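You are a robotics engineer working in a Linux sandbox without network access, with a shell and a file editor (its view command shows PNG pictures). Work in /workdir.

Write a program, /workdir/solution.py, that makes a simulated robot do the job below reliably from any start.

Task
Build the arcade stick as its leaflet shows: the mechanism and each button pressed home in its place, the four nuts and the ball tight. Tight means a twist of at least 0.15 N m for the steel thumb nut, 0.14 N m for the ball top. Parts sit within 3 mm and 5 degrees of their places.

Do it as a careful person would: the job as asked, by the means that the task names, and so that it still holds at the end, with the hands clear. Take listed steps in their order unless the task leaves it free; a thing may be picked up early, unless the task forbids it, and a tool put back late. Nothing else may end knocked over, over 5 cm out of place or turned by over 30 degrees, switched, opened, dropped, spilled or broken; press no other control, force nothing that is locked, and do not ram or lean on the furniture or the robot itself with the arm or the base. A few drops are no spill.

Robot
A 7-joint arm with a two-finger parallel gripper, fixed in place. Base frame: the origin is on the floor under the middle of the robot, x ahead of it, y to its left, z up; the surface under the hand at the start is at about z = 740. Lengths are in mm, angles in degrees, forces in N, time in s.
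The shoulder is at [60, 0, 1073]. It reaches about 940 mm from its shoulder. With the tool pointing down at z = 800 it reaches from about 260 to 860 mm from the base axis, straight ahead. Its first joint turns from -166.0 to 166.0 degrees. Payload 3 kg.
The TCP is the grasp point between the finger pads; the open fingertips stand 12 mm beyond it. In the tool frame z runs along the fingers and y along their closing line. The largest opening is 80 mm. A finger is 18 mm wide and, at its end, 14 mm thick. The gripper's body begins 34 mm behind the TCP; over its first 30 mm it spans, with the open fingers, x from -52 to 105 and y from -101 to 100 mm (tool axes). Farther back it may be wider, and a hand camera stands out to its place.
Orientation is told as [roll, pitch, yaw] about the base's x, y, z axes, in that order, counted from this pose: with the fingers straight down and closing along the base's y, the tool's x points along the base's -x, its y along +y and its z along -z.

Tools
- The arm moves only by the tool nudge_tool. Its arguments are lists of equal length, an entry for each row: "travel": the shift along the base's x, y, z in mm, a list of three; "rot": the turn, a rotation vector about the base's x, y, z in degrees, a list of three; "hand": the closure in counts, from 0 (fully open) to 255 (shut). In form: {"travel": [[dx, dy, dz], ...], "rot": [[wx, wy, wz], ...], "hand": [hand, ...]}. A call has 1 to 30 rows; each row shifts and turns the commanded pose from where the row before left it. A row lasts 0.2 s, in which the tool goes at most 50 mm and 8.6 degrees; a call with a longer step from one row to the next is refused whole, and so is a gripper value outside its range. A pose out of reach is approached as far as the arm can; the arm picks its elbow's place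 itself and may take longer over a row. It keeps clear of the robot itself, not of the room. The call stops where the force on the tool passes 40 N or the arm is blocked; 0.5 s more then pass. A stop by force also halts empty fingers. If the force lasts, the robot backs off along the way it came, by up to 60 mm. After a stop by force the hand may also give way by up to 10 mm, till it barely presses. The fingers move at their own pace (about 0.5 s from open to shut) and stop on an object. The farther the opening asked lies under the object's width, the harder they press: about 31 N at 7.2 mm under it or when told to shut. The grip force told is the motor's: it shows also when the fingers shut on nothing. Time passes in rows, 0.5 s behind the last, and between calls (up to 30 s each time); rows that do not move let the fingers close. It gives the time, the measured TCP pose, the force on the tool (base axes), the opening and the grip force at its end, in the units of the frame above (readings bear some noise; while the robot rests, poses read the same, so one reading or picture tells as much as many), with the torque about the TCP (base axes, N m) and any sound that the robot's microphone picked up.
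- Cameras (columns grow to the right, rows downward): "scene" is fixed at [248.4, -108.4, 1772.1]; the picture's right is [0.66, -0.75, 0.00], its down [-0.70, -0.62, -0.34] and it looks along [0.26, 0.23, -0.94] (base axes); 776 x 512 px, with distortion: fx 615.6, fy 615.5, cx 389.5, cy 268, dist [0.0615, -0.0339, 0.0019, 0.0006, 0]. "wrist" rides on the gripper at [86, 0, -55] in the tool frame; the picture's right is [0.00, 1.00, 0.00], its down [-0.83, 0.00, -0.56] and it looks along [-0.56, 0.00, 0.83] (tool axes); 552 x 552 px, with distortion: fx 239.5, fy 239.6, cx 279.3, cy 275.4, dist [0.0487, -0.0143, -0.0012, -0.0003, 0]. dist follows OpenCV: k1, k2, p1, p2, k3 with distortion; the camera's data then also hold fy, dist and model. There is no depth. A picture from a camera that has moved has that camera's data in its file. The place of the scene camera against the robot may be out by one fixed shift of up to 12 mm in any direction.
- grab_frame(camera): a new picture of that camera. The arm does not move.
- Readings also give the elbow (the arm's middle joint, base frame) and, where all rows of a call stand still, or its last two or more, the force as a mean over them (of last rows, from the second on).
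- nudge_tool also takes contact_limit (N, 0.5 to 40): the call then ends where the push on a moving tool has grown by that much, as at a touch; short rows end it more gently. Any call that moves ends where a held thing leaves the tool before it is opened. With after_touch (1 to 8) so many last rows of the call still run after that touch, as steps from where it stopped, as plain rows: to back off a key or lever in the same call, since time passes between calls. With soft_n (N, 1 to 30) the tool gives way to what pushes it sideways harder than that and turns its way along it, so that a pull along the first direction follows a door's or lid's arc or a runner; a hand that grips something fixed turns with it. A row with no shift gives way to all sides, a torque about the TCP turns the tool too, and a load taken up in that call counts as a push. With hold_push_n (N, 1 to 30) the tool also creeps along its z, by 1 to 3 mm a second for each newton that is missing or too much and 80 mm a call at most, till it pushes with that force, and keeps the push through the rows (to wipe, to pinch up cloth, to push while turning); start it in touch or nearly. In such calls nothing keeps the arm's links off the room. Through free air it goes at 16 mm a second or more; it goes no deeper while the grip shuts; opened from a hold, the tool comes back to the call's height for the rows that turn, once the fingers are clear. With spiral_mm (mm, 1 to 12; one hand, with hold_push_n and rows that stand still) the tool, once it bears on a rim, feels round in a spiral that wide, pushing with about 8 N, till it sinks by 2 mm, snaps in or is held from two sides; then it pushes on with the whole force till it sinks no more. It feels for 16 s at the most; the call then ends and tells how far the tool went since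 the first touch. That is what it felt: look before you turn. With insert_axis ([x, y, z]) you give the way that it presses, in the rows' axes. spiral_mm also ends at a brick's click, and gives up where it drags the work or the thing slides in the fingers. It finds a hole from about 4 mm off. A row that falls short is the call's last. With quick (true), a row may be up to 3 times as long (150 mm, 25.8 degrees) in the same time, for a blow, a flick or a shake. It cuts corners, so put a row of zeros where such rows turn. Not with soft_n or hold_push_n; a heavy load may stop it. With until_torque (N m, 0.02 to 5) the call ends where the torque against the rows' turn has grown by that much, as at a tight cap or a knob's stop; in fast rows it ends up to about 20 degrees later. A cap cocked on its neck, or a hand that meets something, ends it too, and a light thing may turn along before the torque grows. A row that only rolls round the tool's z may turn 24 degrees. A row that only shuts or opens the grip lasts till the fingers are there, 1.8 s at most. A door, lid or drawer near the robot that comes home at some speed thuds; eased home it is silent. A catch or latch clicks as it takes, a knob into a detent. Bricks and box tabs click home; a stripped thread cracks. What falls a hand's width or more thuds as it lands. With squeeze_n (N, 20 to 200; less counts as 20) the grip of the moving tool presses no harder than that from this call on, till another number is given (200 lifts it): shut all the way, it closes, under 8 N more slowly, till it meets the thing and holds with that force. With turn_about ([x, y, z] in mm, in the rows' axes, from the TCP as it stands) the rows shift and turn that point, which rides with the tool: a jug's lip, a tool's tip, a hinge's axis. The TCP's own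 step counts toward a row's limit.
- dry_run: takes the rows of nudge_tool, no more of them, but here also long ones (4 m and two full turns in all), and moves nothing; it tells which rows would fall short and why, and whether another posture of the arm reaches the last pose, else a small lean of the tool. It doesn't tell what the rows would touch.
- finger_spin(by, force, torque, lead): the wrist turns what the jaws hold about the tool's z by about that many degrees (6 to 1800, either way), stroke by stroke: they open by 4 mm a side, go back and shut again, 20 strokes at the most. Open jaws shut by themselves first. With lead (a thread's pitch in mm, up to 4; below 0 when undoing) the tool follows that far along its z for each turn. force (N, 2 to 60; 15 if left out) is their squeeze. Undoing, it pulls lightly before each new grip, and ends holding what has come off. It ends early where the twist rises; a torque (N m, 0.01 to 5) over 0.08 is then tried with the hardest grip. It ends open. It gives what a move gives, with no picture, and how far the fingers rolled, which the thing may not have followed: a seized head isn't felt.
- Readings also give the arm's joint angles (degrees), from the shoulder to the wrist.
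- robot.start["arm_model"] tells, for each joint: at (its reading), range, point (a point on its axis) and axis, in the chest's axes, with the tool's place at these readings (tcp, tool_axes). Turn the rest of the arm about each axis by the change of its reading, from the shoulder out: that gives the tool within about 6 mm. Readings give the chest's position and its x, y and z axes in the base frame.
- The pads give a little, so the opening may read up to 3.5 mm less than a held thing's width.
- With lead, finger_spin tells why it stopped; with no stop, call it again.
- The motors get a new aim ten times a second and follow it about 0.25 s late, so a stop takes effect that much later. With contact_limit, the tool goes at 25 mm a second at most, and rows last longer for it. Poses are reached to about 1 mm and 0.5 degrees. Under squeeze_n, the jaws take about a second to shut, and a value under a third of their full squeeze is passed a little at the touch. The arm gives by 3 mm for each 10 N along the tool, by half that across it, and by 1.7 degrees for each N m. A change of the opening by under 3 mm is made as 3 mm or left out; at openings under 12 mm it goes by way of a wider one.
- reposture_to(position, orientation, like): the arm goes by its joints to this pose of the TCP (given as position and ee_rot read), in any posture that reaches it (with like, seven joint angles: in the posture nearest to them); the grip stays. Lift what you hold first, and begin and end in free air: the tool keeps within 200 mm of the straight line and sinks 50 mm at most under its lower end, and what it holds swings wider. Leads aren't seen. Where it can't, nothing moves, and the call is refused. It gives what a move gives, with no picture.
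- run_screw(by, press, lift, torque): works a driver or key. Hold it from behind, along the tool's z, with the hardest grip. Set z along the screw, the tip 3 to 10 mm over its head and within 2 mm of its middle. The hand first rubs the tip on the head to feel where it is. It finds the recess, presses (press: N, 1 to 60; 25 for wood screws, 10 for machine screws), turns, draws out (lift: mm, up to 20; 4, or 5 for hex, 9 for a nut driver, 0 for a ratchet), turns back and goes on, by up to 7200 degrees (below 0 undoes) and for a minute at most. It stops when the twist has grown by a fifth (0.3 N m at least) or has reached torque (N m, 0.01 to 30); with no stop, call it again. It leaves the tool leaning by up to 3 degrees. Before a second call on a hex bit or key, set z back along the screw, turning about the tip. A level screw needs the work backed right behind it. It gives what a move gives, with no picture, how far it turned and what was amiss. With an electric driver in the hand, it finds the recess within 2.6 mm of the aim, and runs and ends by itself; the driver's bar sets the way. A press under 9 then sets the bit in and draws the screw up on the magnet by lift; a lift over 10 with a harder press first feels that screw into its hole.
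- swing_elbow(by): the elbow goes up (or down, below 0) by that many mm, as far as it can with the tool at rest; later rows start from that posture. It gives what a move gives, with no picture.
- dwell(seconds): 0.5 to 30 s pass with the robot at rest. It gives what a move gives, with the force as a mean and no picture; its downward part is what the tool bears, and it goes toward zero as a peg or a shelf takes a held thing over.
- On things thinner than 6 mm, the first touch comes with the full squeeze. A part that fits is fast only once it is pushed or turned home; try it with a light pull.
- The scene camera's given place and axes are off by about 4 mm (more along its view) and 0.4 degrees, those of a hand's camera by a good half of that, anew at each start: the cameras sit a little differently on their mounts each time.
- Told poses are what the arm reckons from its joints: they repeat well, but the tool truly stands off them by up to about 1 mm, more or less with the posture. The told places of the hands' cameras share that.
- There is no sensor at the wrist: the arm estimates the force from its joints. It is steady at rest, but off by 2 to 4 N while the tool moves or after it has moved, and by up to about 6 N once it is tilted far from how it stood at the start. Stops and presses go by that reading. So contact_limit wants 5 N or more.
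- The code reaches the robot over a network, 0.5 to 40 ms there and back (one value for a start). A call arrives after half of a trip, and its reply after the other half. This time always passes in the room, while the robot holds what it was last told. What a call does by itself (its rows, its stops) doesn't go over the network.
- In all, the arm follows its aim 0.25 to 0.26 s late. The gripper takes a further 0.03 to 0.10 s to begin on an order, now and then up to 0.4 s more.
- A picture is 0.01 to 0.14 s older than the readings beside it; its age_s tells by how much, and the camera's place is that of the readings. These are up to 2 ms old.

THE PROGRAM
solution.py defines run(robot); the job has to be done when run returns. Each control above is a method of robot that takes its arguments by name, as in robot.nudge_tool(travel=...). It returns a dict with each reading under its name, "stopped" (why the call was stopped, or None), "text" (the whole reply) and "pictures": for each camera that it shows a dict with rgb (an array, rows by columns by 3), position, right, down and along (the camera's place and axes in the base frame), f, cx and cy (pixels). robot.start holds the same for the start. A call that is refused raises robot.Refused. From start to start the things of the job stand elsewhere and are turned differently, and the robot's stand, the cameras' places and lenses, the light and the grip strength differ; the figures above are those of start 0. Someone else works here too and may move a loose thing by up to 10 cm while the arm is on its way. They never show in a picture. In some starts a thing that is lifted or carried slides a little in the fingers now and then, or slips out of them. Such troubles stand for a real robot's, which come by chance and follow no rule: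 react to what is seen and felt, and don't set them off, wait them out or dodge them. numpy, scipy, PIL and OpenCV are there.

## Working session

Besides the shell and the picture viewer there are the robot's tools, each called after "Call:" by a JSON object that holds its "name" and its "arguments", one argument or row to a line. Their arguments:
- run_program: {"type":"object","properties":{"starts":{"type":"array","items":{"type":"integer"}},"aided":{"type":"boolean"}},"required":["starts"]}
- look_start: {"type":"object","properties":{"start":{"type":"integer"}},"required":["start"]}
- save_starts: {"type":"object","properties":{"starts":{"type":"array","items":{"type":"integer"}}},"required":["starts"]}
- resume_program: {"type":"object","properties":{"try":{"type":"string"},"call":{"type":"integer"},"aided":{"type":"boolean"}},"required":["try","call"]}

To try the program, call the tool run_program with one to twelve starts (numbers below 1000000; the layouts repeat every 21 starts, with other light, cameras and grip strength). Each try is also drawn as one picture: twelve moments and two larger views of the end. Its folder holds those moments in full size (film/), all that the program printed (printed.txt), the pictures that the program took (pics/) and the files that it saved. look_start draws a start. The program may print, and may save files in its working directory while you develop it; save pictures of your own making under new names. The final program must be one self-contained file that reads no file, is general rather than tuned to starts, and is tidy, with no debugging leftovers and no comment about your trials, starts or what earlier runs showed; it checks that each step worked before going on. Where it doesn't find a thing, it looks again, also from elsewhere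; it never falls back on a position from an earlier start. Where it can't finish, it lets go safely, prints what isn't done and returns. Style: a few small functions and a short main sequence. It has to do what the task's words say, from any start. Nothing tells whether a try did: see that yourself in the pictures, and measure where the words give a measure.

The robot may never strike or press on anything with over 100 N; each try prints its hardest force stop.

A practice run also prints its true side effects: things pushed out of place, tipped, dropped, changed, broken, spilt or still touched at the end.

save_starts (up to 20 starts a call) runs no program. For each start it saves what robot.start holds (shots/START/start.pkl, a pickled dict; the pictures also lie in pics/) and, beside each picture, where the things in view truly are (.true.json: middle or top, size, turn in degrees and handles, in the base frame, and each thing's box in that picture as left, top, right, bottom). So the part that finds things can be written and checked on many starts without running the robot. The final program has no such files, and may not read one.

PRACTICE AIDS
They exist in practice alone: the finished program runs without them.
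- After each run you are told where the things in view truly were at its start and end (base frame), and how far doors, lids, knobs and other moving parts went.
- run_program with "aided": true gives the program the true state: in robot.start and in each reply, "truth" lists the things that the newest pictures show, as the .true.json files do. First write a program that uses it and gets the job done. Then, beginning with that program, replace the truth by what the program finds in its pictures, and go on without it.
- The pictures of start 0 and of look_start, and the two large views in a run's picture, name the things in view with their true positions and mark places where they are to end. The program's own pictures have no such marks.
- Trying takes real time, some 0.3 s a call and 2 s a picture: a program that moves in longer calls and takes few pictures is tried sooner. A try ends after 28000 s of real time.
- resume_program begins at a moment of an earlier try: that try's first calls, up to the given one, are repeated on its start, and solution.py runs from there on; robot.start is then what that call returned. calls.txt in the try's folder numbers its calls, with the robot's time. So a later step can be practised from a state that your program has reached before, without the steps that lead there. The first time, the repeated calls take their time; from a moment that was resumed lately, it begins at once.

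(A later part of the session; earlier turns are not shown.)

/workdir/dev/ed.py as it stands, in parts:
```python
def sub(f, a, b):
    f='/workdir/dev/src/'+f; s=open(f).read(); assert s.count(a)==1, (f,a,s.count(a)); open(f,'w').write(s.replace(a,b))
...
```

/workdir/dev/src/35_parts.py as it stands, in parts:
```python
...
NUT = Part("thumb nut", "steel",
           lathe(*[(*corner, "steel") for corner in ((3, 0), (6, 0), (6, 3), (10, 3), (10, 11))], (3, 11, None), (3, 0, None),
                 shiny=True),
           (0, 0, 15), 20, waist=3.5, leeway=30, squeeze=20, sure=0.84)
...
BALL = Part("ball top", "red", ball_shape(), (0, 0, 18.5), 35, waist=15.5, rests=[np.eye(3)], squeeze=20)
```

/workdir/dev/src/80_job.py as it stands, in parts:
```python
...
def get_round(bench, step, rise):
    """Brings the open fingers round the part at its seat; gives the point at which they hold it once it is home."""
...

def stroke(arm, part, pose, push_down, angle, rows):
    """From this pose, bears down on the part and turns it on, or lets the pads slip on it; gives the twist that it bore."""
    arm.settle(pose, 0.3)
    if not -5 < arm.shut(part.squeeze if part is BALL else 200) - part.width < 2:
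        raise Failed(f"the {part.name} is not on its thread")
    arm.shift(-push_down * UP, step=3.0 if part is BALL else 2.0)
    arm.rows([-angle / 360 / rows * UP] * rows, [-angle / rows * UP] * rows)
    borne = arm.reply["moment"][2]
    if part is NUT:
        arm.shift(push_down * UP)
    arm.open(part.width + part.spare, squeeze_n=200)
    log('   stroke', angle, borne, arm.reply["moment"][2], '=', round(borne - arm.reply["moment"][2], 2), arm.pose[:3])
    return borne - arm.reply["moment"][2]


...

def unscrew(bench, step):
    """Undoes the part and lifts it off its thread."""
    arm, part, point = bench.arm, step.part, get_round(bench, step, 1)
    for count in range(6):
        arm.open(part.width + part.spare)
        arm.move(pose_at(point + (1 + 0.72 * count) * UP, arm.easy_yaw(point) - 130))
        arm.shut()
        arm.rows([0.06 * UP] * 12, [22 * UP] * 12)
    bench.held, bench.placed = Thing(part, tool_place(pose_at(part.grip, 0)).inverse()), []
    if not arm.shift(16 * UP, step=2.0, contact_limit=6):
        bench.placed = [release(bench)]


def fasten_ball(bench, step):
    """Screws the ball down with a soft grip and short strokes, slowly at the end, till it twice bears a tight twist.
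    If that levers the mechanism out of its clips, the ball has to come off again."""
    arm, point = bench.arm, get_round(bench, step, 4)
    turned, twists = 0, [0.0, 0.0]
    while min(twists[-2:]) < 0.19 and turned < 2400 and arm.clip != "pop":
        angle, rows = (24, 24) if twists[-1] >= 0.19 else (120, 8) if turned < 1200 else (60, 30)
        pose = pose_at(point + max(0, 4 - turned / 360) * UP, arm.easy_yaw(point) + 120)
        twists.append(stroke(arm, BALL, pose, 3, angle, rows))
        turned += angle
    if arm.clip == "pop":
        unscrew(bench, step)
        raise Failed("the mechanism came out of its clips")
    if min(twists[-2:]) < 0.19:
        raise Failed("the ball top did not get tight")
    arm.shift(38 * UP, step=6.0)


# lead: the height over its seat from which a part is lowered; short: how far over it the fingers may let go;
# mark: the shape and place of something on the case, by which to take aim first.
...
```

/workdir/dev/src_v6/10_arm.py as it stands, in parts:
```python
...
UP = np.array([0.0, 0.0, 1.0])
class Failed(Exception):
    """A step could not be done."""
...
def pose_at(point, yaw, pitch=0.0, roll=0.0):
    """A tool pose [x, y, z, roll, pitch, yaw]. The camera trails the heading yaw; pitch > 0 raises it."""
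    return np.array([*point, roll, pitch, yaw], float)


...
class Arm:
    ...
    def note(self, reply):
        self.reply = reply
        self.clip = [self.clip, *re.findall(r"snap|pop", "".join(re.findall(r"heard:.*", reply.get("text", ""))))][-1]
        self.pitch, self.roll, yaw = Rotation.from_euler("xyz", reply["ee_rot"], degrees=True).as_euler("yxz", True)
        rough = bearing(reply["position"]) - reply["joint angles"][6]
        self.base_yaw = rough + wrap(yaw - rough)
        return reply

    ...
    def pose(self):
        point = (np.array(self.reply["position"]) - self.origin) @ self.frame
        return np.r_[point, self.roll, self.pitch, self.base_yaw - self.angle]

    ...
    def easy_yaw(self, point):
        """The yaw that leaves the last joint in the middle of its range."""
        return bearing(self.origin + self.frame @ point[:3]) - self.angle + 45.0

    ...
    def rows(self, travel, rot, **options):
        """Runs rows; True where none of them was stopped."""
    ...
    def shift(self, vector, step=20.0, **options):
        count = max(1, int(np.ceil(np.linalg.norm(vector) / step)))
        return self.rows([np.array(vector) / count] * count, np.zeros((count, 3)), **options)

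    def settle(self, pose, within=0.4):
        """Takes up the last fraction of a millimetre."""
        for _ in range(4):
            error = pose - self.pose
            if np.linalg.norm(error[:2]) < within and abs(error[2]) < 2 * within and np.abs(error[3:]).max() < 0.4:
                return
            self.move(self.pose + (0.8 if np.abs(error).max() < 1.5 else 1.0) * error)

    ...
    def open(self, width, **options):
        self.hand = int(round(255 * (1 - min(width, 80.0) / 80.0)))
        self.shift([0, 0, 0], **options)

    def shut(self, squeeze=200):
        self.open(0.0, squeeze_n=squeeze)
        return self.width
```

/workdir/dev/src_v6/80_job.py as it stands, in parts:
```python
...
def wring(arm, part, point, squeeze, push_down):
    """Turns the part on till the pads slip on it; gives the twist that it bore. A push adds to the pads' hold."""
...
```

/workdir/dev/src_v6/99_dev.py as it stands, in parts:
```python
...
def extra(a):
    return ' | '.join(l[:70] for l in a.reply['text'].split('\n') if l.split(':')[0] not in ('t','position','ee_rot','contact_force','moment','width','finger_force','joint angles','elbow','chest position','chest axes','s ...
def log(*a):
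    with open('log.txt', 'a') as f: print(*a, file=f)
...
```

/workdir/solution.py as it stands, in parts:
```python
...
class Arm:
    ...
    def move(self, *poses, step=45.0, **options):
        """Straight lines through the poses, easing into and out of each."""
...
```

```bash
cd /workdir; cat dev/src/70_handling.py; grep -v '^X' runs/047_start9/log.txt | cut -c1-220 | head -70; echo; grep -v '^X' runs/047_start0/log.txt | cut -c1-220 | head -40
```

```text
# square: the fingers close squarely on the part, and roll it by the skew as they do; straight: it can go to its seat so.
Grip = namedtuple("Grip", "pose opening square straight skew cost", defaults=[False, False, 0.0, 0.0])
LEANS = (0, 12, -12, 24, -24, 36, -32)


def stands(thing):
    """Whether the thing is near enough to upright to be taken along its axis."""
    return thing.place.tilt < (25 if thing.part.waist else 50)


def grip_point(thing):
    return thing.place.at(thing.part.grip if stands(thing) else [0, 0, thing.part.waist or 0])


def square_grips(thing, spare):
    part, place = thing
    axis, upright, yaws = place.axes[:, 2], stands(thing), [(yaw, 0) for yaw in range(0, 360, 15)]
    pitches = LEANS if upright and part.height > 5 else range(-32, 61, 4) if part.waist else (0,)
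    if upright or place.tilt > 155:
        turns = [Rotation.align_vectors(axis * np.sign(axis[2]), UP)[0].as_matrix()]
        yaws = np.add(part.yaws, [(Place([0, 0, 0], turns[0].T) @ place).yaw, 0]) if part.yaws else yaws
    else:
        turns, yaws = [turn(roll * axis) for roll in (0, -8, 8, -16, 16)], [(bearing(axis), 0), (bearing(axis) + 180, 0)]
    for axes, (yaw, lift), pitch in product(turns, yaws, pitches):
        pose = tool_pose(Place(grip_point(thing), axes) @ tool_place(pose_at(lift * UP, yaw, pitch)))
        for skew in (0, pose[3]) if place.tilt > 4 and len(turns) == 1 else (0,):
            yield Grip(pose - [0, 0, 0, skew, 0, 0], part.width + spare, True, upright and not pitch, skew, 0.2 * abs(skew) + 2 * lift)


def rough_grips(thing):
    """Grips from any side and off the middle, good enough to move a part out into the open."""
    part, place = thing
    crown = np.r_[place.at(part.middle)[:2], place.at(part.body)[:, 2].max() - 7]
    points = [grip_point(thing), place.at([0, 0, 18]) + 10 * UP if part is MECHANISM else crown] * bool(part.waist)
    for point, yaw, pitch, (aside, roll) in product(points, range(0, 360, 15), LEANS, ((0, 0), (6, 0), (-6, 0), (0, 12), (0, -12))):
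        tool = tool_place(pose_at(point, yaw, pitch, roll)) @ Place([aside, 0, 0])
        x, y, _ = (tool.inverse() @ place).at(part.body).T
        low, high = np.percentile(y[np.abs(x) < 12], [0, 100])
        if high - low < 62:
            yield Grip(tool_pose(tool @ Place([0, (low + high) / 2, 0])), high - low + 7, cost=abs(aside + roll))


def with_room(bench, thing, grips):
    """Those of the grips that leave the fingers and the hand room, each raised clear of the ground."""
    part, others = thing.part, bench.obstacles(thing)
    blocks, top = bench.floors() + others + part.blocks(thing.place), thing.place.at(part.body)[:, 2].max()
    for grip in grips:
        fingers = tool_place(grip.pose).at(np.vstack([finger_points(grip.opening), finger_points(min(grip.opening, part.width))]))
        rise = max(0.0, (bench.ground(fingers, 2.5) - fingers[:, 2]).max() + min(2.0, part.height - 2))
        pose = raised(grip.pose, rise)
        if rise < 10.5 and pose[2] < top + 10.5:
            room = min(gaps(fingers + rise * UP, others).min(), gaps(tool_place(pose).at(HAND), blocks).min() - 2.5)
            if room > 1.5:
                yield grip._replace(pose=pose, cost=grip.cost + 0.5 * rise - 0.5 * min(room, 12))


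def landings(held):
    """The ways to set the held part down on level ground at the origin: cost, the part's tilt, the tool's pose.
    Upright is best; an upturned part gets there by way of its side."""
    part, place = held
    lean = np.degrees(np.arctan2(-place.axes[0, 2], -place.axes[2, 2]))
    options, fingers = [], finger_points(part.width + 8)
    if abs(place.axes[1, 2]) > 0.15 or part.waist is None:
        return []
    for tilt, cost in ((0, 0), (part.leeway, 15), (part.lying, 60), (part.lying + 12, 70), (part.lying + 24, 88), (180, 130)):
        for pitch in {wrap(tilt - lean), wrap(-tilt - lean)}:
            tool = tool_place(pose_at([0, 0, 0], 0, pitch))
            if part.yaws and 0 < tilt < 180:
                axes = (tool @ place).axes
                tool = Place([0, 0, 0], turn(((bearing(axes[2]) + 45) % 90 - 45) * axes[:, 2])) @ tool
            height = -(tool @ place).at(part.body)[:, 2].min()
            hand = min(tool.at(fingers)[:, 2].min() - 1, tool.at(HAND)[:, 2].min() - 5) + height
            if -45 < pitch < 88 and hand > -12:
                options.append((cost + 5 * max(0, -hand) - 0.3 * min(hand, 10), tilt,
                                raised(tool_pose(tool), height + max(0, -hand))))
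    return sorted(options, key=lambda option: option[0])


def choose_grip(bench, thing):
    """The best grip on the thing, or None. Where it is tight, the fingers open less, or take it anyhow."""
    options, best = [], None
    for tier, grips in enumerate((square_grips(thing, thing.part.spare), square_grips(thing, 6), rough_grips(thing))):
        for grip in with_room(bench, thing, grips):
            held = Thing(thing.part, tool_place(grip.pose).inverse() @ thing.place)
            cost = -100 if grip.straight else min([option[0] for option in landings(held)], default=150)
            cost += np.abs([*grip.pose[3:5], wrap(grip.pose[5] - bench.arm.easy_yaw(grip.pose))]) @ [0.3, 0.03, 0.01]
            options.append(grip._replace(cost=grip.cost + cost + 20 * tier + 35 * bench.mishaps_near(grip.pose)))
        best = next((grip for grip in sorted(options, key=lambda grip: grip.cost)
                     if bench.reaches(grip.pose) and bench.reaches(raised(grip.pose, 70))), None)
        if best and not bench.mishaps_near(best.pose):
            break
    return best


def next_thing(bench, part):
    """The loose part of this kind that is easiest to take; if none can be taken, a part that is in its way."""
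    def distance(thing, point):
        return np.linalg.norm(grip_point(thing) - point)

    things = [thing for thing in bench.loose if thing.part is part]
    costs = [grip.cost + 0.05 * distance(thing, bench.arm.pose[:3]) if (grip := choose_grip(bench, thing)) else np.inf
             for thing in things]
    if min(costs) == np.inf:
        pairs = [(distance(other, grip_point(thing)), other) for thing in things for other in bench.loose
                 if other.part.waist and other is not thing]
        for gap, other in sorted(pairs, key=lambda pair: pair[0]):
            if gap < 110 and choose_grip(bench, other):
                return other
    return things[np.argmin(costs)]


def poise(bench, pose, opening):
    """Opens the fingers and brings them over the pose."""
    bench.arm.open(opening, squeeze_n=200)
    above = bench.free_above(pose, 10)
    bench.travel(above)
    bench.arm.settle(bench.arm.unwound(above), 0.6)


def close_in(bench, pose):
    """Lowers the open fingers round a part."""
    arm = bench.arm
    pose = np.r_[pose[:5], arm.pose[5] + wrap(pose[5] - arm.pose[5])]
    if arm.move(pose, step=3.5, contact_limit=8):
        arm.settle(pose)
    if not arm.is_at(pose):
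        bench.shunned.append(pose)
        raise Failed("the fingers did not get round the part")


def take(bench, thing, grip):
    """Grips the thing, if it is still there, and lifts it a little."""
    arm, part = bench.arm, thing.part
    poise(bench, grip.pose, grip.opening)
    views = showing(bench, [bench.look()], thing.place.at(part.middle) - 0.25 * part.height * UP)
    match = fit(part.shape, views, thing.place, (2, 2, 0, 0, 0, 2))[1]
    log('   poised', round(match, 2), len(views))
    if views and match < 0.3:
        bench.shunned.append(grip.pose)
        raise Failed(f"the {part.name} is no longer there")
    close_in(bench, grip.pose)
    to_tool, width = tool_place(arm.pose + [0, 0, 0, grip.skew, 0, 0]).inverse(), arm.shut(part.squeeze)
    if not (-5 < width - part.width < 2 if grip.square else width > 0.45 * part.width):
        bench.shunned.append(grip.pose)
        raise Failed(f"the fingers missed the {part.name}")
    bench.held = Thing(part, Place([0, -to_tool.at(grip_point(thing))[1] * grip.square, 0]) @ to_tool @ thing.place)
    bench.loose, bench.taken_at = [other for other in bench.loose if other is not thing], arm.pose
    if not arm.shift(16 * UP, step=4.0, contact_limit=15):
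        bench.shunned.append(grip.pose)
        bench.loose.append(release(bench) if still_held(bench) else thing)
        raise Failed(f"the {part.name} did not come up")


def still_held(bench):
    arm, held = bench.arm, bench.held
    return held is not None and arm.width > 0.45 * held.part.width and "left the tool" not in (arm.reply["stopped"] or "")


def check_held(bench):
    if not still_held(bench):
        raise Failed(f"the {bench.held.part.name} has slipped out")


def has_slid(bench):
    """Looks whether the part has slid or swung in the fingers, and notes where it sits now if so."""
    check_held(bench)
    (part, place), views = bench.held, [bench.look(tool_place(bench.arm.pose))]
    unmoved = fit(part.shape, views, place, (0.5, 0.3, 0.5, 0.3, 1, 1), (1.2, 1.0))[1]
    swing = 120 if part is MECHANISM else 18
    swung = [Place([0, 0, 0], turn([0, angle, 0])) @ place for angle in range(-swing, swing + 1, 6)]
    swung = [guess for guess in swung if guess.at(part.middle)[2] > min(place.at(part.middle)[2], 0) - 10]     # not into the hand
    fits = [fit(part.shape, views, guess, (1.5, 0.5, 1.5, 1, 3, 5), (3.0, 2.0, 1.2, 1.0) if part is MECHANISM else (2.0, 1.2, 1.0))
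            for guess in [place, *search(part.shape, views, swung, 12, 1.5, 3, along=(0, 2))]]
    fits = [(seen, match, np.linalg.norm(seen.at(part.body) - place.at(part.body), axis=1).mean()) for seen, match, _ in fits]
    seen, match, way = max(fits, key=lambda result: result[1] - 0.008 * min(result[2], 12))
    slid = way > (2.5 if unmoved else 15) and match > max(unmoved + 0.15, part.sure)
    note_held(bench, f'held {unmoved:.2f} {"SLID" * int(slid)}', match, place, seen)
    if slid:
        bench.held = Thing(part, seen)
    return slid


def pose_for(held, seat, near):
    """The tool's pose, next to the one given, that has the held part at the seat."""
    if not held.part.yaws:
        axes = tool_axes(near) @ held.place.axes
        seat = Place(seat.point, Rotation.align_vectors(seat.axes[:, 2], axes[:, 2])[0].as_matrix() @ axes)
    pose = tool_pose(seat @ held.place.inverse())
    return np.r_[pose[:5], near[5] + wrap(pose[5] - near[5])]


def lower(bench, pose, beyond, touch=6):
    """Goes down till the load touches, but no farther than so much beyond the pose; gives the height over the pose."""
    arm = bench.arm
    arm.shift((pose[2] - beyond - arm.pose[2]) * UP, step=1.5, contact_limit=touch)
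    check_held(bench)
    return arm.pose[2] - pose[2]


def release(bench):
    """Opens the fingers and lifts them clear; gives the thing as it was left."""
    arm, (part, place) = bench.arm, bench.held
    thing, bench.held = Thing(part, tool_place(arm.pose) @ place), None
    arm.open(arm.width + 10, squeeze_n=200)
    arm.shift((thing.place.at(part.body)[:, 2].max() + 22 - arm.pose[2]) * UP, step=6.0)
    return thing


def next_grip(part, place):
    """The grip for which a part that is set down must leave room."""
    point = grip_point(Thing(part, place))
    if 25 <= place.tilt <= 155:
        return pose_at(point, bearing(place.axes[:, 2]) + 180, -24)
    return pose_at(point, place.yaw if part.yaws else 90)


def free_spot(bench, landing):
    """The landing pose, shifted and turned to where the mat has room for the held part."""
    part, blocks = bench.held.part, bench.obstacles()
    spots = np.array([(x, y, MAT) for x in range(-380, 400, 20) for y in range(-170, -110, 10)], float)
    spare = np.minimum(beside(spots, blocks).min(0) - part.radius, -beside(spots, GROUND[1:2])[0] - 0.6 * part.radius + 12)
    cost = 0.02 * np.linalg.norm(spots - bench.arm.pose[:3], axis=1) - np.minimum(spare, 35)
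    for spot in spots[np.argsort(cost)][np.sort(cost) < 0][:60]:
        options = []
        for yaw in range(0, 360, 15):
            pose = landing + [*spot, 0, 0, yaw]
            pose[:2] += spot[:2] - (tool_place(pose) @ bench.held.place).at(part.middle)[:2]
            poses = [pose, next_grip(part, tool_place(pose) @ bench.held.place)]
            room = min(bench.clearance(p, part.width + part.spare, blocks, load) for p, load in zip(poses, (bench.held, None)))
            if room > 10 and not bench.mishaps_near(pose) and all(bench.reaches(p) for p in (*poses, raised(pose, 80))):
                options.append((min(room, 25) + min(bench.arm.reach(bench.arm.unwound(pose))[0], 25), pose))
        if options:
            return max(options, key=lambda option: option[0])[1]
    return None


def resting_pose(bench):
    """The pose that has the held part on the mat, as nearly upright as the grip allows; else, back where it lay."""
    part, place = bench.held
    as_it_lay = bench.taken_at * [0, 0, 0, 1, 1, 0]
    as_it_lay[2] = -(tool_place(as_it_lay) @ place).at(part.body)[:, 2].min()
    for landing in [option[2] for option in landings(bench.held)] + [as_it_lay] * (part is not PANEL):
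        pose = free_spot(bench, landing)
        if pose is not None:
            return pose
    return bench.taken_at


def set_down(bench):
    arm = bench.arm
    for _ in range(3):
        pose = resting_pose(bench)
        log('   set down', round((tool_place(pose) @ bench.held.place).tilt), pose)
        bench.travel(bench.free_above(pose, 15))
        if not has_slid(bench):
            break
    pose = np.r_[arm.pose[:2], pose[2], arm.pose[3:]]
    height = lower(bench, pose, min(15, bench.clearance(pose, arm.width, bench.floors()) - 1))
    log('   touch', round(height, 1))
    if height > 12:
        bench.shunned.append(pose)
        raise Failed("something lies where the part was to be set down")
    bench.loose.append(release(bench))


def find(bench, part):
    """The next thing to take on the way to having this part, measured from close by."""
    for doubt in range(4):
        if any(thing.part is part for thing in bench.loose):
            thing = examine(bench, next_thing(bench, part), doubt)
            if thing:
                return thing
        if doubt < 3:
            take_stock(bench, doubt)
    raise Missing(f"no {part.name} was found")


def fetch(bench, part):
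    """Ends with the part in the hand, upright and taken straight from above."""
    for _ in range(8):
        thing = find(bench, part)
        grip = choose_grip(bench, thing)
        log('  take', thing.part.name, show(thing.place), grip and (grip.pose, round(grip.opening), round(grip.cost)))
        if grip:
            take(bench, thing, grip)
            if grip.straight and thing.part is part:
                return
            set_down(bench)
        elif next_thing(bench, part) is thing:
            break
    raise Failed(f"there is no way to take the {part.name} upright")
mount match 0.98
leaflet 0.69 [-22.7 165.9   0. ] 0.5
stock 18 missing []
  examine joystick mechanism 0.78 0.78 2 [-223.4 -150.8   39.1] T94.6 az86 yaw175.5 [-0.4 -1.1  0.7]
  take joystick mechanism [-223.5 -151.    37.5] T95.0 az86 yaw175.5 (array([-219.1,  -94.4,   32.5,    8. ,   -8. ,  -93.8]), 29, 2)
   poised 0.78 1
   set down 0 [-200.  -150.1   68.8    0.    87.1  225. ]
   held 0.44 SLID 0.66 [-8.  -0.9  4.8] [-0.1 16.7  0.7] w 9.3 
   set down 1 [-189.9 -150.9   76.7    0.    70.4  180. ]
   held 0.61  0.69 [0.2 1.8 0.1] [-0.  -0.5 -1.9] w 8.7 
   touch 15.9
  TROUBLE something lies where the part was to be set down [-190.9 -149.6   92.6   -0.2   70.6  180.2] stopped in row 3: the force on the tool changed by as much as was aske 8.4
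   set down 1 [-192.2 -143.5   76.7    0.    70.4  225. ]
   held 0.51  0.73 [-0.  1.  3.] [-0.3  1.6 -0.3] w 8.4 
   touch 15.4
  TROUBLE something lies where the part was to be set down [-193.  -143.4   92.1    0.    70.1  225.2] stopped in row 3: the force on the tool changed by as much as was aske 8.4
   set down 1 [-210.1 -149.1   76.7    0.    70.4    0. ]
   held 0.44 SLID 0.71 [-10.1   2.    7.7] [-0.  -0.9 -0.7] w 8.4 
   set down 0 [-205.2 -151.1   88.4    0.    71.3    0. ]
   held 0.73  0.81 [-9.1 -1.6  1.8] [ 0.  -7.8  0.8] w 8.4 
   touch 3.3
stock 18 missing []
  examine joystick mechanism 0.93 0.93 2 [-198.3 -150.2   11.4] T0.5 az7 yaw98.8 [-0.5 -0.   0.7]
  take joystick mechanism [-198.2 -150.2   10.7] T0.0 az7 yaw98.8 (array([-198.2, -150.2,   72.7,   -0. ,   -0. , -171.2]), 29, -105)
   poised 0.88 1
   held 0.78  0.79 [-0.3 -0.3 -0.9] [ 0.2 -0.8  0.2] w 8.7 
   lowered 8.7 [-0.4  0.2] [-0.8, 1.8, -2.2] True
   push [-70.8  -4.6  80.8] [2.3, -2.2, 5.1] the tool went since the first touch: [-0.9, -0.2, -0.3]
   lowered 0.7 [-0.2 -0.4] [0.3, -1.6, 6.3] False
   ~ nudge_tool ['heard: snap']
   push [-71.2  -2.8 115.8] [-0.3, -0.7, 21.4] heard: snap
  at seat 0.87 [0.  0.3 0.9] 0.2 0.3
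  follow 0.87 [-0.2 -0.1  0.5] 0.0
  examine ball top 0.96 0.96 2 [ 328.2 -159.7   11.7] T0.1 az-145 yaw0.1 [-0.  -0.3  0.9]
   ball votes 0.6 1.2
  take ball top [ 327.8 -159.6   10.7] T0.0 az0 yaw0.0 (array([ 327.8, -159.6,   29.2,    0. ,    0. ,  105. ]), 47, -106)
   poised 0.94 1
   held 0.84  0.85 [-0.6 -0.5 -0.3] [-0.  -0.1 -0.3] w 33.2 
   dabbed 4.7 [-0.1 -0. ] [1.2, 0.3, -1.2] False
   ~ finger_spin ['heard: pop']
   ~ nudge_tool ['heard: snap']
   ~ nudge_tool ['heard: pop']
   ~ nudge_tool ['heard: snap']

mount match 0.83
leaflet 0.79 [  6.4 171.9   0. ] 1.8
stock 18 missing []
  examine joystick mechanism 0.76 0.76 2 [-203.6 -148.5   37.1] T95.2 az23 yaw113.1 [ 0.7  0.2 -1.2]
  take joystick mechanism [-203.6 -148.4   37.5] T95.0 az23 yaw113.2 (array([-151.4, -126. ,   32.5,    0. ,   -8. , -156.8]), 29, -1)
   poised 0.75 1
   set down 0 [-200.2 -150.3   67.4    0.    86.7  255. ]
   held 0.58  0.66 [-1.3 -0.1  0.7] [0.  0.8 0.1] w 8.3 
   touch 1.2
  examine joystick mechanism 0.82 0.82 2 [-198.3 -151.2   11.6] T0.6 az-70 yaw164.6 [ 0.8 -1.7 -0.4]
  take joystick mechanism [-198.1 -151.5   10.7] T0.0 az-69 yaw165.1 (array([-198.1, -151.5,   72.7,   -0. ,   -0. ,  165.1]), 29, -105)
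   poised 0.8 1
   held 0.55 SLID 0.73 [-1.7  1.2 -2. ] [-0.1  1.3  0. ] w 8.8 
  TROUBLE the joystick mechanism has slid in the fingers [-70.4  -4.2 104.3   0.3  -0.2  90. ]  8.8
   set down 0 [-201.1 -152.5   70.8    0.    -1.5   45. ]
   held 0.78  0.78 [ 0.2 -0.3  0.9] [0.7 1.5 0.4] w 8.8 
   touch 3.0
  examine joystick mechanism 0.82 0.82 2 [-198.3 -149.9   10.9] T1.4 az-10 yaw43.3 [ 0.9 -0.7 -2.9]
  take joystick mechanism [-198.1 -150.    10.7] T0.0 az-10 yaw43.3 (array([-198.1, -150. ,   72.7,    0. ,   -0. ,  133.3]), 29, -104)
   poised 0.88 1
   held 0.71  0.79 [ 0.2  1.2 -0.9] [ 0.3 -0.9 -1.3] w 8.8 
   lowered 9.5 [0. 0.] [0.4, -0.2, -0.1] True
   push [-70.5  -3.8  82.7] [0.0, 0.0, 1.2] the tool went since the first touch: [0.1, 0.1, -7.4] | stopped in row 8: it sank and bears again, or is held from two sides; 
   lowered 1.3 [-0.4  0.3] [-0.3, -0.2, 2.7] False
   ~ nudge_tool ['heard: snap']
   push [-69.8  -4.4 115.2] [-1.0, -1.1, 21.7] heard: snap
  at seat 0.83 [0.3 0.1 1. ] 0.7 0.4
  follow 0.76 [-0.3  0.2  0. ] 0.0
  examine ball top 0.92 0.92 2 [ 417.5 -114.7   11.3] T0.0 az-82 yaw0.1 [ 0.1 -0.6  0.5]
   ball votes 3.6 1.0
  take ball top [ 417.4 -114.4   10.7] T0.0 az0 yaw0.0 (array([ 417.4, -114.4,   29.2,    0. ,    0. ,  105. ]), 47, -106)
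   poised 0.95 1
   held 0.87  0.9 [-2.4  0.7  0.7] [ -0.  -12.9  -0.5] w 33.5 
   ~ nudge_tool ['heard: pop']
   dabbed 4.4 [ 0.1 -0.2] [-0.4, 0.7, -1.4] False
   ~ nudge_tool ['heard: snap']
   ~ nudge_tool ['heard: pop']
   ~ nudge_tool ['heard: snap']
   ~ nudge_tool ['heard: pop']
   ~ nudge_tool ['heard: snap']
```

```bash
cd /workdir; cp -r dev/src dev/src_v7; cat > /tmp/p.py <<'E'
exec(open('dev/ed.py').read())
f='dev/src/80_job.py'
s=open(f).read()
a=s.index('def stroke('); b=s.index('def unscrew(')
s=s[:a]+'''def wring(arm, part, point):
    """Turns the part on till the pads slip on it; gives the twist that it bore. On a nut, a push adds to the pads' hold.
    The ball is taken softly, by way of a bare touch: a knock on it levers the mechanism out of its clips."""
    middle, push_down = arm.easy_yaw(point), 7 if part is NUT else 0
    arm.settle(pose_at(point + push_down / 2 * UP, np.clip(arm.pose[5], middle - 120, middle + 140)), 0.3)
    if part is BALL:
        arm.open(part.width + 0.3)
    if not -5 < arm.shut(200 if part is NUT else part.squeeze) - part.width < 2:
        raise Failed(f"the {part.name} is not on its thread")
    arm.shift(-push_down * UP, step=2.0)
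    arm.rows(np.zeros((24, 3)), [-UP] * 24)
    borne = arm.reply["moment"][2]
    arm.shift(push_down * UP)
    arm.open(part.width + part.spare, squeeze_n=200)
    log('   wring', borne, arm.reply["moment"][2], '=', round(borne - arm.reply["moment"][2], 2), arm.pose[:3])
    return borne - arm.reply["moment"][2]


def run_down(bench, part, point):
    """Spins the part down its thread for a spell; True where the twist rose."""
    arm = bench.arm
    arm.settle(pose_at(point + 3 * UP, arm.pose[5]), 0.3)
    stop = arm.note(bench.robot.finger_spin(by=1800, force=15, torque=0.15, lead=1.0))["stopped"]
    log('   spin', arm.pose[:3], extra(arm), arm.reply['finger_force'])
    arm.open(part.width + part.spare, squeeze_n=200)
    return "rose" in (stop or "")


def fasten_nut(bench, step):
    """Runs the nut down its stud and wrings it. The readings of so small a twist are rough, so their mean has to tell
    that the nut holds; more clearly, if no rise was felt."""
    arm, point = bench.arm, get_round(bench, step, 3)
    for spell in range(6):
        risen = run_down(bench, NUT, point)
        if (risen or spell) and np.mean([wring(arm, NUT, point) for _ in range(4)]) > (0.065 if risen else 0.12):
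            return arm.shift(20 * UP, step=6.0)
    raise Failed("the thumb nut did not get tight")


'''+s[b:]
a=s.index('def fasten_ball('); b=s.index('# lead: the height')
s=s[:a]+'''def fasten_ball(bench, step):
    """Runs the ball down and wrings it. If that levers the mechanism out of its clips, the ball has to come off again."""
    arm, point = bench.arm, get_round(bench, step, 3)
    for spell in range(8):
        if arm.clip == "pop":
            unscrew(bench, step)
            raise Failed("the mechanism came out of its clips")
        if (run_down(bench, BALL, point) or spell > 3) and wring(arm, BALL, point) > 0.19 and arm.clip != "pop":
            return arm.shift(38 * UP, step=6.0)
    raise Failed("the ball top did not get tight")


'''+s[b:]
s=s.replace('''    if height > 12:''','''    if height > 12:''')
open(f,'w').write(s)
E
python3 /tmp/p.py; grep -h '   spin' runs/04[2-4]_start*/log.txt | sed 's/.*stopped/stopped/; s/.*fingers rolled.*//' | sed 's/ [0-9.]*$//' | sort | uniq -c; cat dev/src/50_bench.py
```

```text
     94 
     15 stopped: it has come off its thread and is still held
      1 stopped: the jaws are shut, and hold nothing
     83 stopped: the twist at the wrist rose to the torque asked for


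Thing = namedtuple("Thing", "part place")


class Bench:
    """The arm at the kit, with what it knows of the parts: loose, in the hand, built in, and still wanted."""

    def __init__(self, robot):
        self.robot, self.arm, self.mount = robot, Arm(robot), np.zeros(6)
        self.loose, self.held, self.built, self.wanted = [], None, [], [step.part for step in STEPS]
        self.leaflet = block(-20, 254, 280, 100, 310, lean=0.45)     # all the room it may take, till it is measured
        self.taken_at = None    # the pose at which the held part was gripped
        self.placed = []        # the part that was let go at its seat, till it is known to be home
        self.shunned = []       # the poses at which something went wrong
        self.astray = []        # pairs of a part and a point near which it may have fallen
        self.mistaken = []      # the things that a close look did not bear out

    def look(self, frame=Place([0, 0, 0])):
        picture, tool = self.robot.grab_frame(camera="wrist")["pictures"]["wrist"], tool_place(self.arm.pose)
        return View(picture, self.arm.table @ frame, self.mount, (frame.inverse() @ tool, self.arm.width))

    def structure(self):
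        return FIXTURES + [self.leaflet] + [b for thing in self.built + self.placed for b in thing.part.blocks(thing.place)]

    def floors(self):
        return GROUND + [thing.part.blocks(thing.place)[0] for thing in self.built if thing.part is PANEL]

    def ground(self, points, margin=0.0):
        floors = np.array(self.floors())
        return np.where(beside(np.atleast_2d(points), floors) < margin, floors[:, 4:5], 0).max(0)

    def obstacles(self, without=None):
        return self.structure() + [b for thing in self.loose if thing is not without for b in thing.part.blocks(thing.place)]

    def clearance(self, pose, width, blocks, load=None):
        """The room that the hand, its fingers and its load have at this pose, even if the load swings down."""
        tool = tool_place(pose)
        places = [tool @ load.place, (tool @ load.place).tilted_to(0, tool.point)] if load else []
        return gaps(np.vstack([tool.at(HAND), tool.at(finger_points(width)), *[p.at(load.part.body) for p in places]]), blocks).min()

    def mishaps_near(self, pose):
        return sum(np.linalg.norm((pose - other)[:2]) < 25 and np.abs(wrap(pose - other)[3:]).max() < 20 for other in self.shunned)

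    def reaches(self, pose):
        room, wrist = self.arm.reach(self.arm.unwound(pose))
        aside = WALL - max(tool_place(pose).at(HAND)[:, 0].max() + 12, wrist[0] + 75)
        return room > 3 and aside > 0 and gaps(wrist[None], GROUND + self.obstacles())[0] > 75

    def free_above(self, pose, room):
        """The lowest pose over this one that leaves the hand and its load so much room."""
        blocks = GROUND + self.obstacles()
        poses = (raised(pose, rise) for rise in range(0, 300, 5))
        return next((p for p in poses if self.clearance(p, self.arm.width, blocks, self.held) > room), raised(pose, 300))

    def crossing(self, *poses):
        """The poses, raised to the least height at which the hand gets along them."""
        blocks = GROUND + self.obstacles() + [STRAYS] * int(np.linalg.norm((poses[-1] - poses[0])[:2]) > 40)
        way = np.vstack([np.linspace(a, b, int(max(np.linalg.norm((b - a)[:2]) / 15, np.abs(b - a)[3:].max() / 8)) + 2)
                         for a, b in zip(poses, poses[1:])])
        height = way[:, 2].max()
        for pose in way:
            while self.clearance(raised(pose, height - pose[2]), self.arm.width, blocks, self.held) < 10 and height < 500:
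                height += 8
        return [raised(pose, height - pose[2]) for pose in poses]

    def turn_towards(self, goal):
        """Takes the hand, upright, over the goal if it reaches there; swivels it to the goal's yaw and the usual posture."""
        arm, start = self.arm, self.arm.pose
        spot = next((pose[:3] for pose in (goal, start) if np.abs(pose[3:5]).max() < 5
                     or self.reaches(pose_at(pose[:3] + 60 * UP, arm.easy_yaw(pose)))), None)
        if spot is None:
            return
        spot = np.minimum(spot, [WALL - 135, np.inf, np.inf])
        before, after = (pose_at(spot, arm.easy_yaw(spot) + np.clip(pose[5] - arm.easy_yaw(pose), -158, 158))
                         for pose in (start, goal))
        swivel = abs(after[5] - before[5]) > 50 or start[0] > WALL - 135
        above_start, before, after = self.crossing(start, before if swivel else after, after)
        self.go(above_start, before)
        angle, stray = arm.drift(after)
        if angle > 12:
            log('   stray', round(stray)) if stray > 10 else None
            if stray > 3:
                self.go(self.free_above(arm.pose, 10 + 1.5 * stray))
            arm.swivel(raised(after, arm.pose[2] - after[2]))

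    def travel(self, goal):
        """Up, across and down to the goal, no higher than the things in the way demand."""
        arm, goal = self.arm, self.arm.unwound(goal)
        if np.linalg.norm((goal - arm.pose)[:2]) > 40 or np.abs(goal - arm.pose)[3:].max() > 20:
            self.turn_towards(goal)
        self.go(*self.crossing(arm.pose, goal), goal)
        if not arm.is_at(goal):
            arm.settle(goal)
        if not arm.is_at(goal):
            self.shunned.append(goal)
            raise OutOfReach("a pose was out of reach")

    def go(self, *poses):
        if np.abs(np.array(poses) - self.arm.pose).max() > 1 and not self.arm.move(*poses):
            raise Failed(f"a move was stopped: {self.arm.reply['stopped']}")

    def viewpoint(self, point, yaw, height):
        """A free pose above the point, drawn towards the robot where the arm is too short; None if there is none."""
        blocks, inward = GROUND + self.obstacles(), unit((self.arm.table.inverse().point - point) * [1, 1, 0])
        for pull in (0, 25, 50, 75, 100, 130):
            for rise in (0, 15, 30, 45, 60, 80):
                pose = pose_at(point + pull * inward + (height + rise) * UP, yaw)
                if self.clearance(pose, 80, blocks) > 12:
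                    break
            if self.reaches(pose) and self.clearance(pose, 80, blocks) > 12:
                return pose
        return None

    def look_from(self, poses):
        views = []
        for pose in poses:
            if pose is not None:
                with suppress(OutOfReach):
                    self.travel(pose)
                views.append(self.look())
        return views

    def look_round(self, point, height, without=None, turns=(0, 180), skew=0.0, back=0.0):
        """Pictures of a point from several sides, with as little as possible in the way. The hand may stand back."""
        blocks, options = self.obstacles(without), []
        middle = self.arm.easy_yaw(point) - 45 + skew
        for offset in (-90, -60, -120, -30, -150, 0):
            poses = [self.viewpoint(point - back * heading(yaw), yaw, height) for yaw in np.add(turns, middle + offset)]
            lines = [stations(point, tool_place(pose).at([86, 0, -55]), 8.0) for pose in poses if pose is not None]
            options.append((sum(100 + min(12, gaps(line[2:], blocks).min()) for line in lines), poses))
            if options[-1][0] >= 112 * len(turns):
                break
        poses = [self.arm.unwound(pose) for pose in max(options, key=lambda option: option[0])[1] if pose is not None]
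        poses.sort(key=lambda pose: pose[5] * np.sign(middle - self.arm.pose[5] + 1e-6))
        if not poses:
            raise OutOfReach("there is no place from which to look")
        return self.look_from(poses)

    def lay_frame(self, place):
        self.arm.origin, self.arm.angle = self.arm.table.at(place.point * [1, 1, 0]), self.arm.angle + place.yaw


def glimpse_kit(bench):
    """Lays the frame roughly on the kit, as the scene camera shows it; moves the arm aside if that fails."""
    arm = bench.arm
    for swing in (0, -40, 80, -120):
        pose = arm.pose
        arm.move(*[np.r_[turn(angle * UP) @ pose[:3], pose[3:] + [0, 0, angle]] for angle in np.linspace(0, swing, 4)[1:]])
        views = [View(bench.robot.grab_frame(camera="scene")["pictures"]["scene"], arm.table), bench.look()]
        place, = search(KIT, views[:1], [Place([250, 0, 0], axes) for axes in attitudes(0, 8)], 800, 32)
        place, = search(KIT, views, [Place(place.point, turn((place.yaw + a) * UP)) for a in range(-8, 9)], 48, 6)
        if rough_match(KIT, views, place, np.zeros((1, 3)), 1)[0] > 0.25:
            return bench.lay_frame(place)
    raise Failed("the kit is not to be seen")


def fit_mount(views, height):
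    """The case's place, its match, and the camera's mount; starts from a guess of how high the case seems to stand."""
    for view in views:
        view.set_mount(np.zeros(6))
    seen = np.array([search(CASE, [view], [Place(height * UP)], 18, 1.5)[0].point for view in views])
    place = Place(seen.mean(0) * [1, 1, 0])
    mount = np.r_[np.mean([(place.point - point) @ view.camera.axes for point, view in zip(seen, views)], axis=0), 0, 0, 0]
    for reach in (3.0, 2.0, 1.2, 1.0, 1.0):
        for view in views:
            view.set_mount(mount)
        place, match, change = fit(CASE, views, place, (5, 5, 0, 0, 0, 2, 3, 3, 3, 0.5, 0.5, 0.5), (reach,))
        mount = mount + change
    return place, match, mount


def measure_leaflet(bench, views, case):
    """Notes where the leaflet stands, which leans back behind the case."""
    place, = search(LEAFLET, views, [case @ Place([-20, 170, 0], turn([64, 0, 0]))], 90, 4)
    place, match, _ = fit(LEAFLET, views, place, (4, 4, 0, 0, 0, 1.5), (5.0, 3.0, 2.0, 1.2))
    place = case.inverse() @ place
    log('leaflet', round(match, 2), place.point, round(place.yaw, 1))
    if match > 0.55:
        bench.leaflet = block(*(place.point + 96 * heading(place.yaw + 90))[:2], 213, 100, 310, place.yaw, lean=0.45)


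def measure_kit(bench):
    """Lays the frame exactly on the case, and learns from the case's rim how the hand's camera sits."""
    for yaw in (90, 30, 150):
        views = bench.look_from([bench.viewpoint(np.zeros(3), yaw, 250)])
        place, = search(CASE, views, [Place([0, 0, 0], turn(angle * UP)) for angle in range(-8, 9)], 72, 4)
        place, match, _ = fit(CASE, views, place, (9, 9, 0, 0, 0, 3))
        if match > 0.5:
            bench.lay_frame(place)
            break
    else:
        raise Failed("the case is not to be seen")
    yaws = bench.arm.easy_yaw(np.zeros(3)) // 90 * 90 + np.array([-90, 0, 90, 180])
    views = bench.look_from([bench.viewpoint(np.zeros(3), yaw, 125 if yaw % 180 else 195) for yaw in yaws])
    place, match, mount = max((fit_mount(views, height) for height in range(-9, 10, 3)), key=lambda result: result[1])
    log('mount match', round(match, 2))
    if match < 0.6:
        raise Failed("the case could not be measured")
    bench.mount = mount
    measure_leaflet(bench, views, place)
    bench.lay_frame(place)


def follow_case(bench, shape, place):
    """Shifts the frame after the case, which creeps as it is worked on, by a look at something fixed to it."""
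    radius = np.hypot(*shape.edges[:, :2].T).max()
    views = bench.look_round(place.at(UP * shape.edges[:, 2].mean()), 45 + 0.6 * radius)
    seen, = search(shape, views, [Place(rise * UP) @ place for rise in (-1, 0, 1)], 8, 0.8)
    seen, match, _ = fit(shape, views, seen, (1.5, 1.5, 1, 0, 0, 0.7 * (radius > 50)))
    log('  follow', round(match, 2), seen.point - place.point, round(wrap(seen.yaw - place.yaw), 2))
    if match > 0.68:
        bench.lay_frame(seen @ place.inverse())
```

```bash
cd /workdir; cat > /tmp/p.py <<'E'
exec(open('dev/ed.py').read())
sub('dev/src/50_bench.py','''and not self.arm.move(*poses):
            raise''','''and not self.arm.move(*poses):
            self.shunned.append(poses[-1])
            raise''')
E
python3 /tmp/p.py; cat dev/t.py; cat dev/src/99_dev.py; dev/build.sh dev/rec.py dev/t.py; python3 -c "import ast;ast.parse(open('solution.py').read())"
```

```text
def run(robot):
    import time, traceback
    robot = Recorder(robot); bench = robot.bench = Bench(robot); t0 = time.time(); k = -1
    try:
        robot.tag = 'kit'; glimpse_kit(bench); measure_kit(bench)
        log('kit', bench.arm.origin, round(bench.arm.angle, 2), np.round(bench.mount, 2).tolist())
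        robot.tag = 'survey'; take_stock(bench)
        for k, step in enumerate(STEPS[:LAST]):
            log('step', k, step.part.name, 'call', robot.n, 't', bench.arm.reply['t'], 'wall', time.strftime('%H:%M:%S'), 'cpu', round(time.process_time())); robot.tag = f'{k}'
            build_in(bench, step)
        log('DONE', robot.n, bench.arm.reply['t'], bench.arm.clip)
    except Exception as e:
        log('FAILED', traceback.format_exc(), bench.arm.pose, extra(bench.arm)); print('FAILED', k, e)
    with suppress(Failed, robot.Refused): free_hand(bench)
LAST = 18


FOUND = []
np.set_printoptions(precision=1, suppress=True, linewidth=170)
def show(p): return f'{p.point} T{p.tilt:.1f} az{bearing(p.axes[:,2]):.0f} yaw{p.yaw:.1f}'
def extra(a):
    return ' | '.join(l[:70] for l in a.reply['text'].split('\n') if l.split(':')[0] not in ('t','position','ee_rot','contact_force','moment','width','finger_force','joint angles','elbow','chest position','chest axes','stops so far') and not l.startswith('joints allow') and 'mean' not in l)
def log(*a):
    with open('log.txt', 'a') as f: print(*a, file=f)
def note_held(bench, what, match, old, new):
    part, truth = bench.held.part, ''
    if getattr(bench.robot, 'truth', None):
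        want = (bench.arm.table @ tool_place(bench.arm.pose) @ bench.held.place).at([0, 0, part.height / 2])
        t = min(bench.robot.truth, key=lambda t: np.linalg.norm(t['centre'] - want))
        if np.linalg.norm(t['centre'] - want) < 25:
            truth = f"true {(t['centre'] - want) @ bench.arm.frame @ tool_axes(bench.arm.pose)} T{t['tilt']}/{(tool_place(bench.arm.pose) @ bench.held.place).tilt:.0f}"
    log('   ' + what, round(match, 2), new.at(part.middle) - old.at(part.middle), np.degrees(Rotation.from_matrix(new.axes @ old.axes.T).as_rotvec()), 'w', bench.arm.width, truth)
Traceback (most recent call last):
  File "/tmp/p.py", line 2, in <module>
    sub('dev/src/50_bench.py','''and not self.arm.move(*poses):
    ~~~^^^^^^^^^^^^^^^^^^^^^^^^^^^^^^^^^^^^^^^^^^^^^^^^^^^^^^^^
                raise''','''and not self.arm.move(*poses):
                ^^^^^^^^^^^^^^^^^^^^^^^^^^^^^^^^^^^^^^^^^^
                self.shunned.append(poses[-1])
                ^^^^^^^^^^^^^^^^^^^^^^^^^^^^^^
                raise''')
                ^^^^^^^^^
  File "<string>", line 2, in sub
FileNotFoundError: [Errno 2] No such file or directory: '/workdir/dev/src/dev/src/50_bench.py'
```

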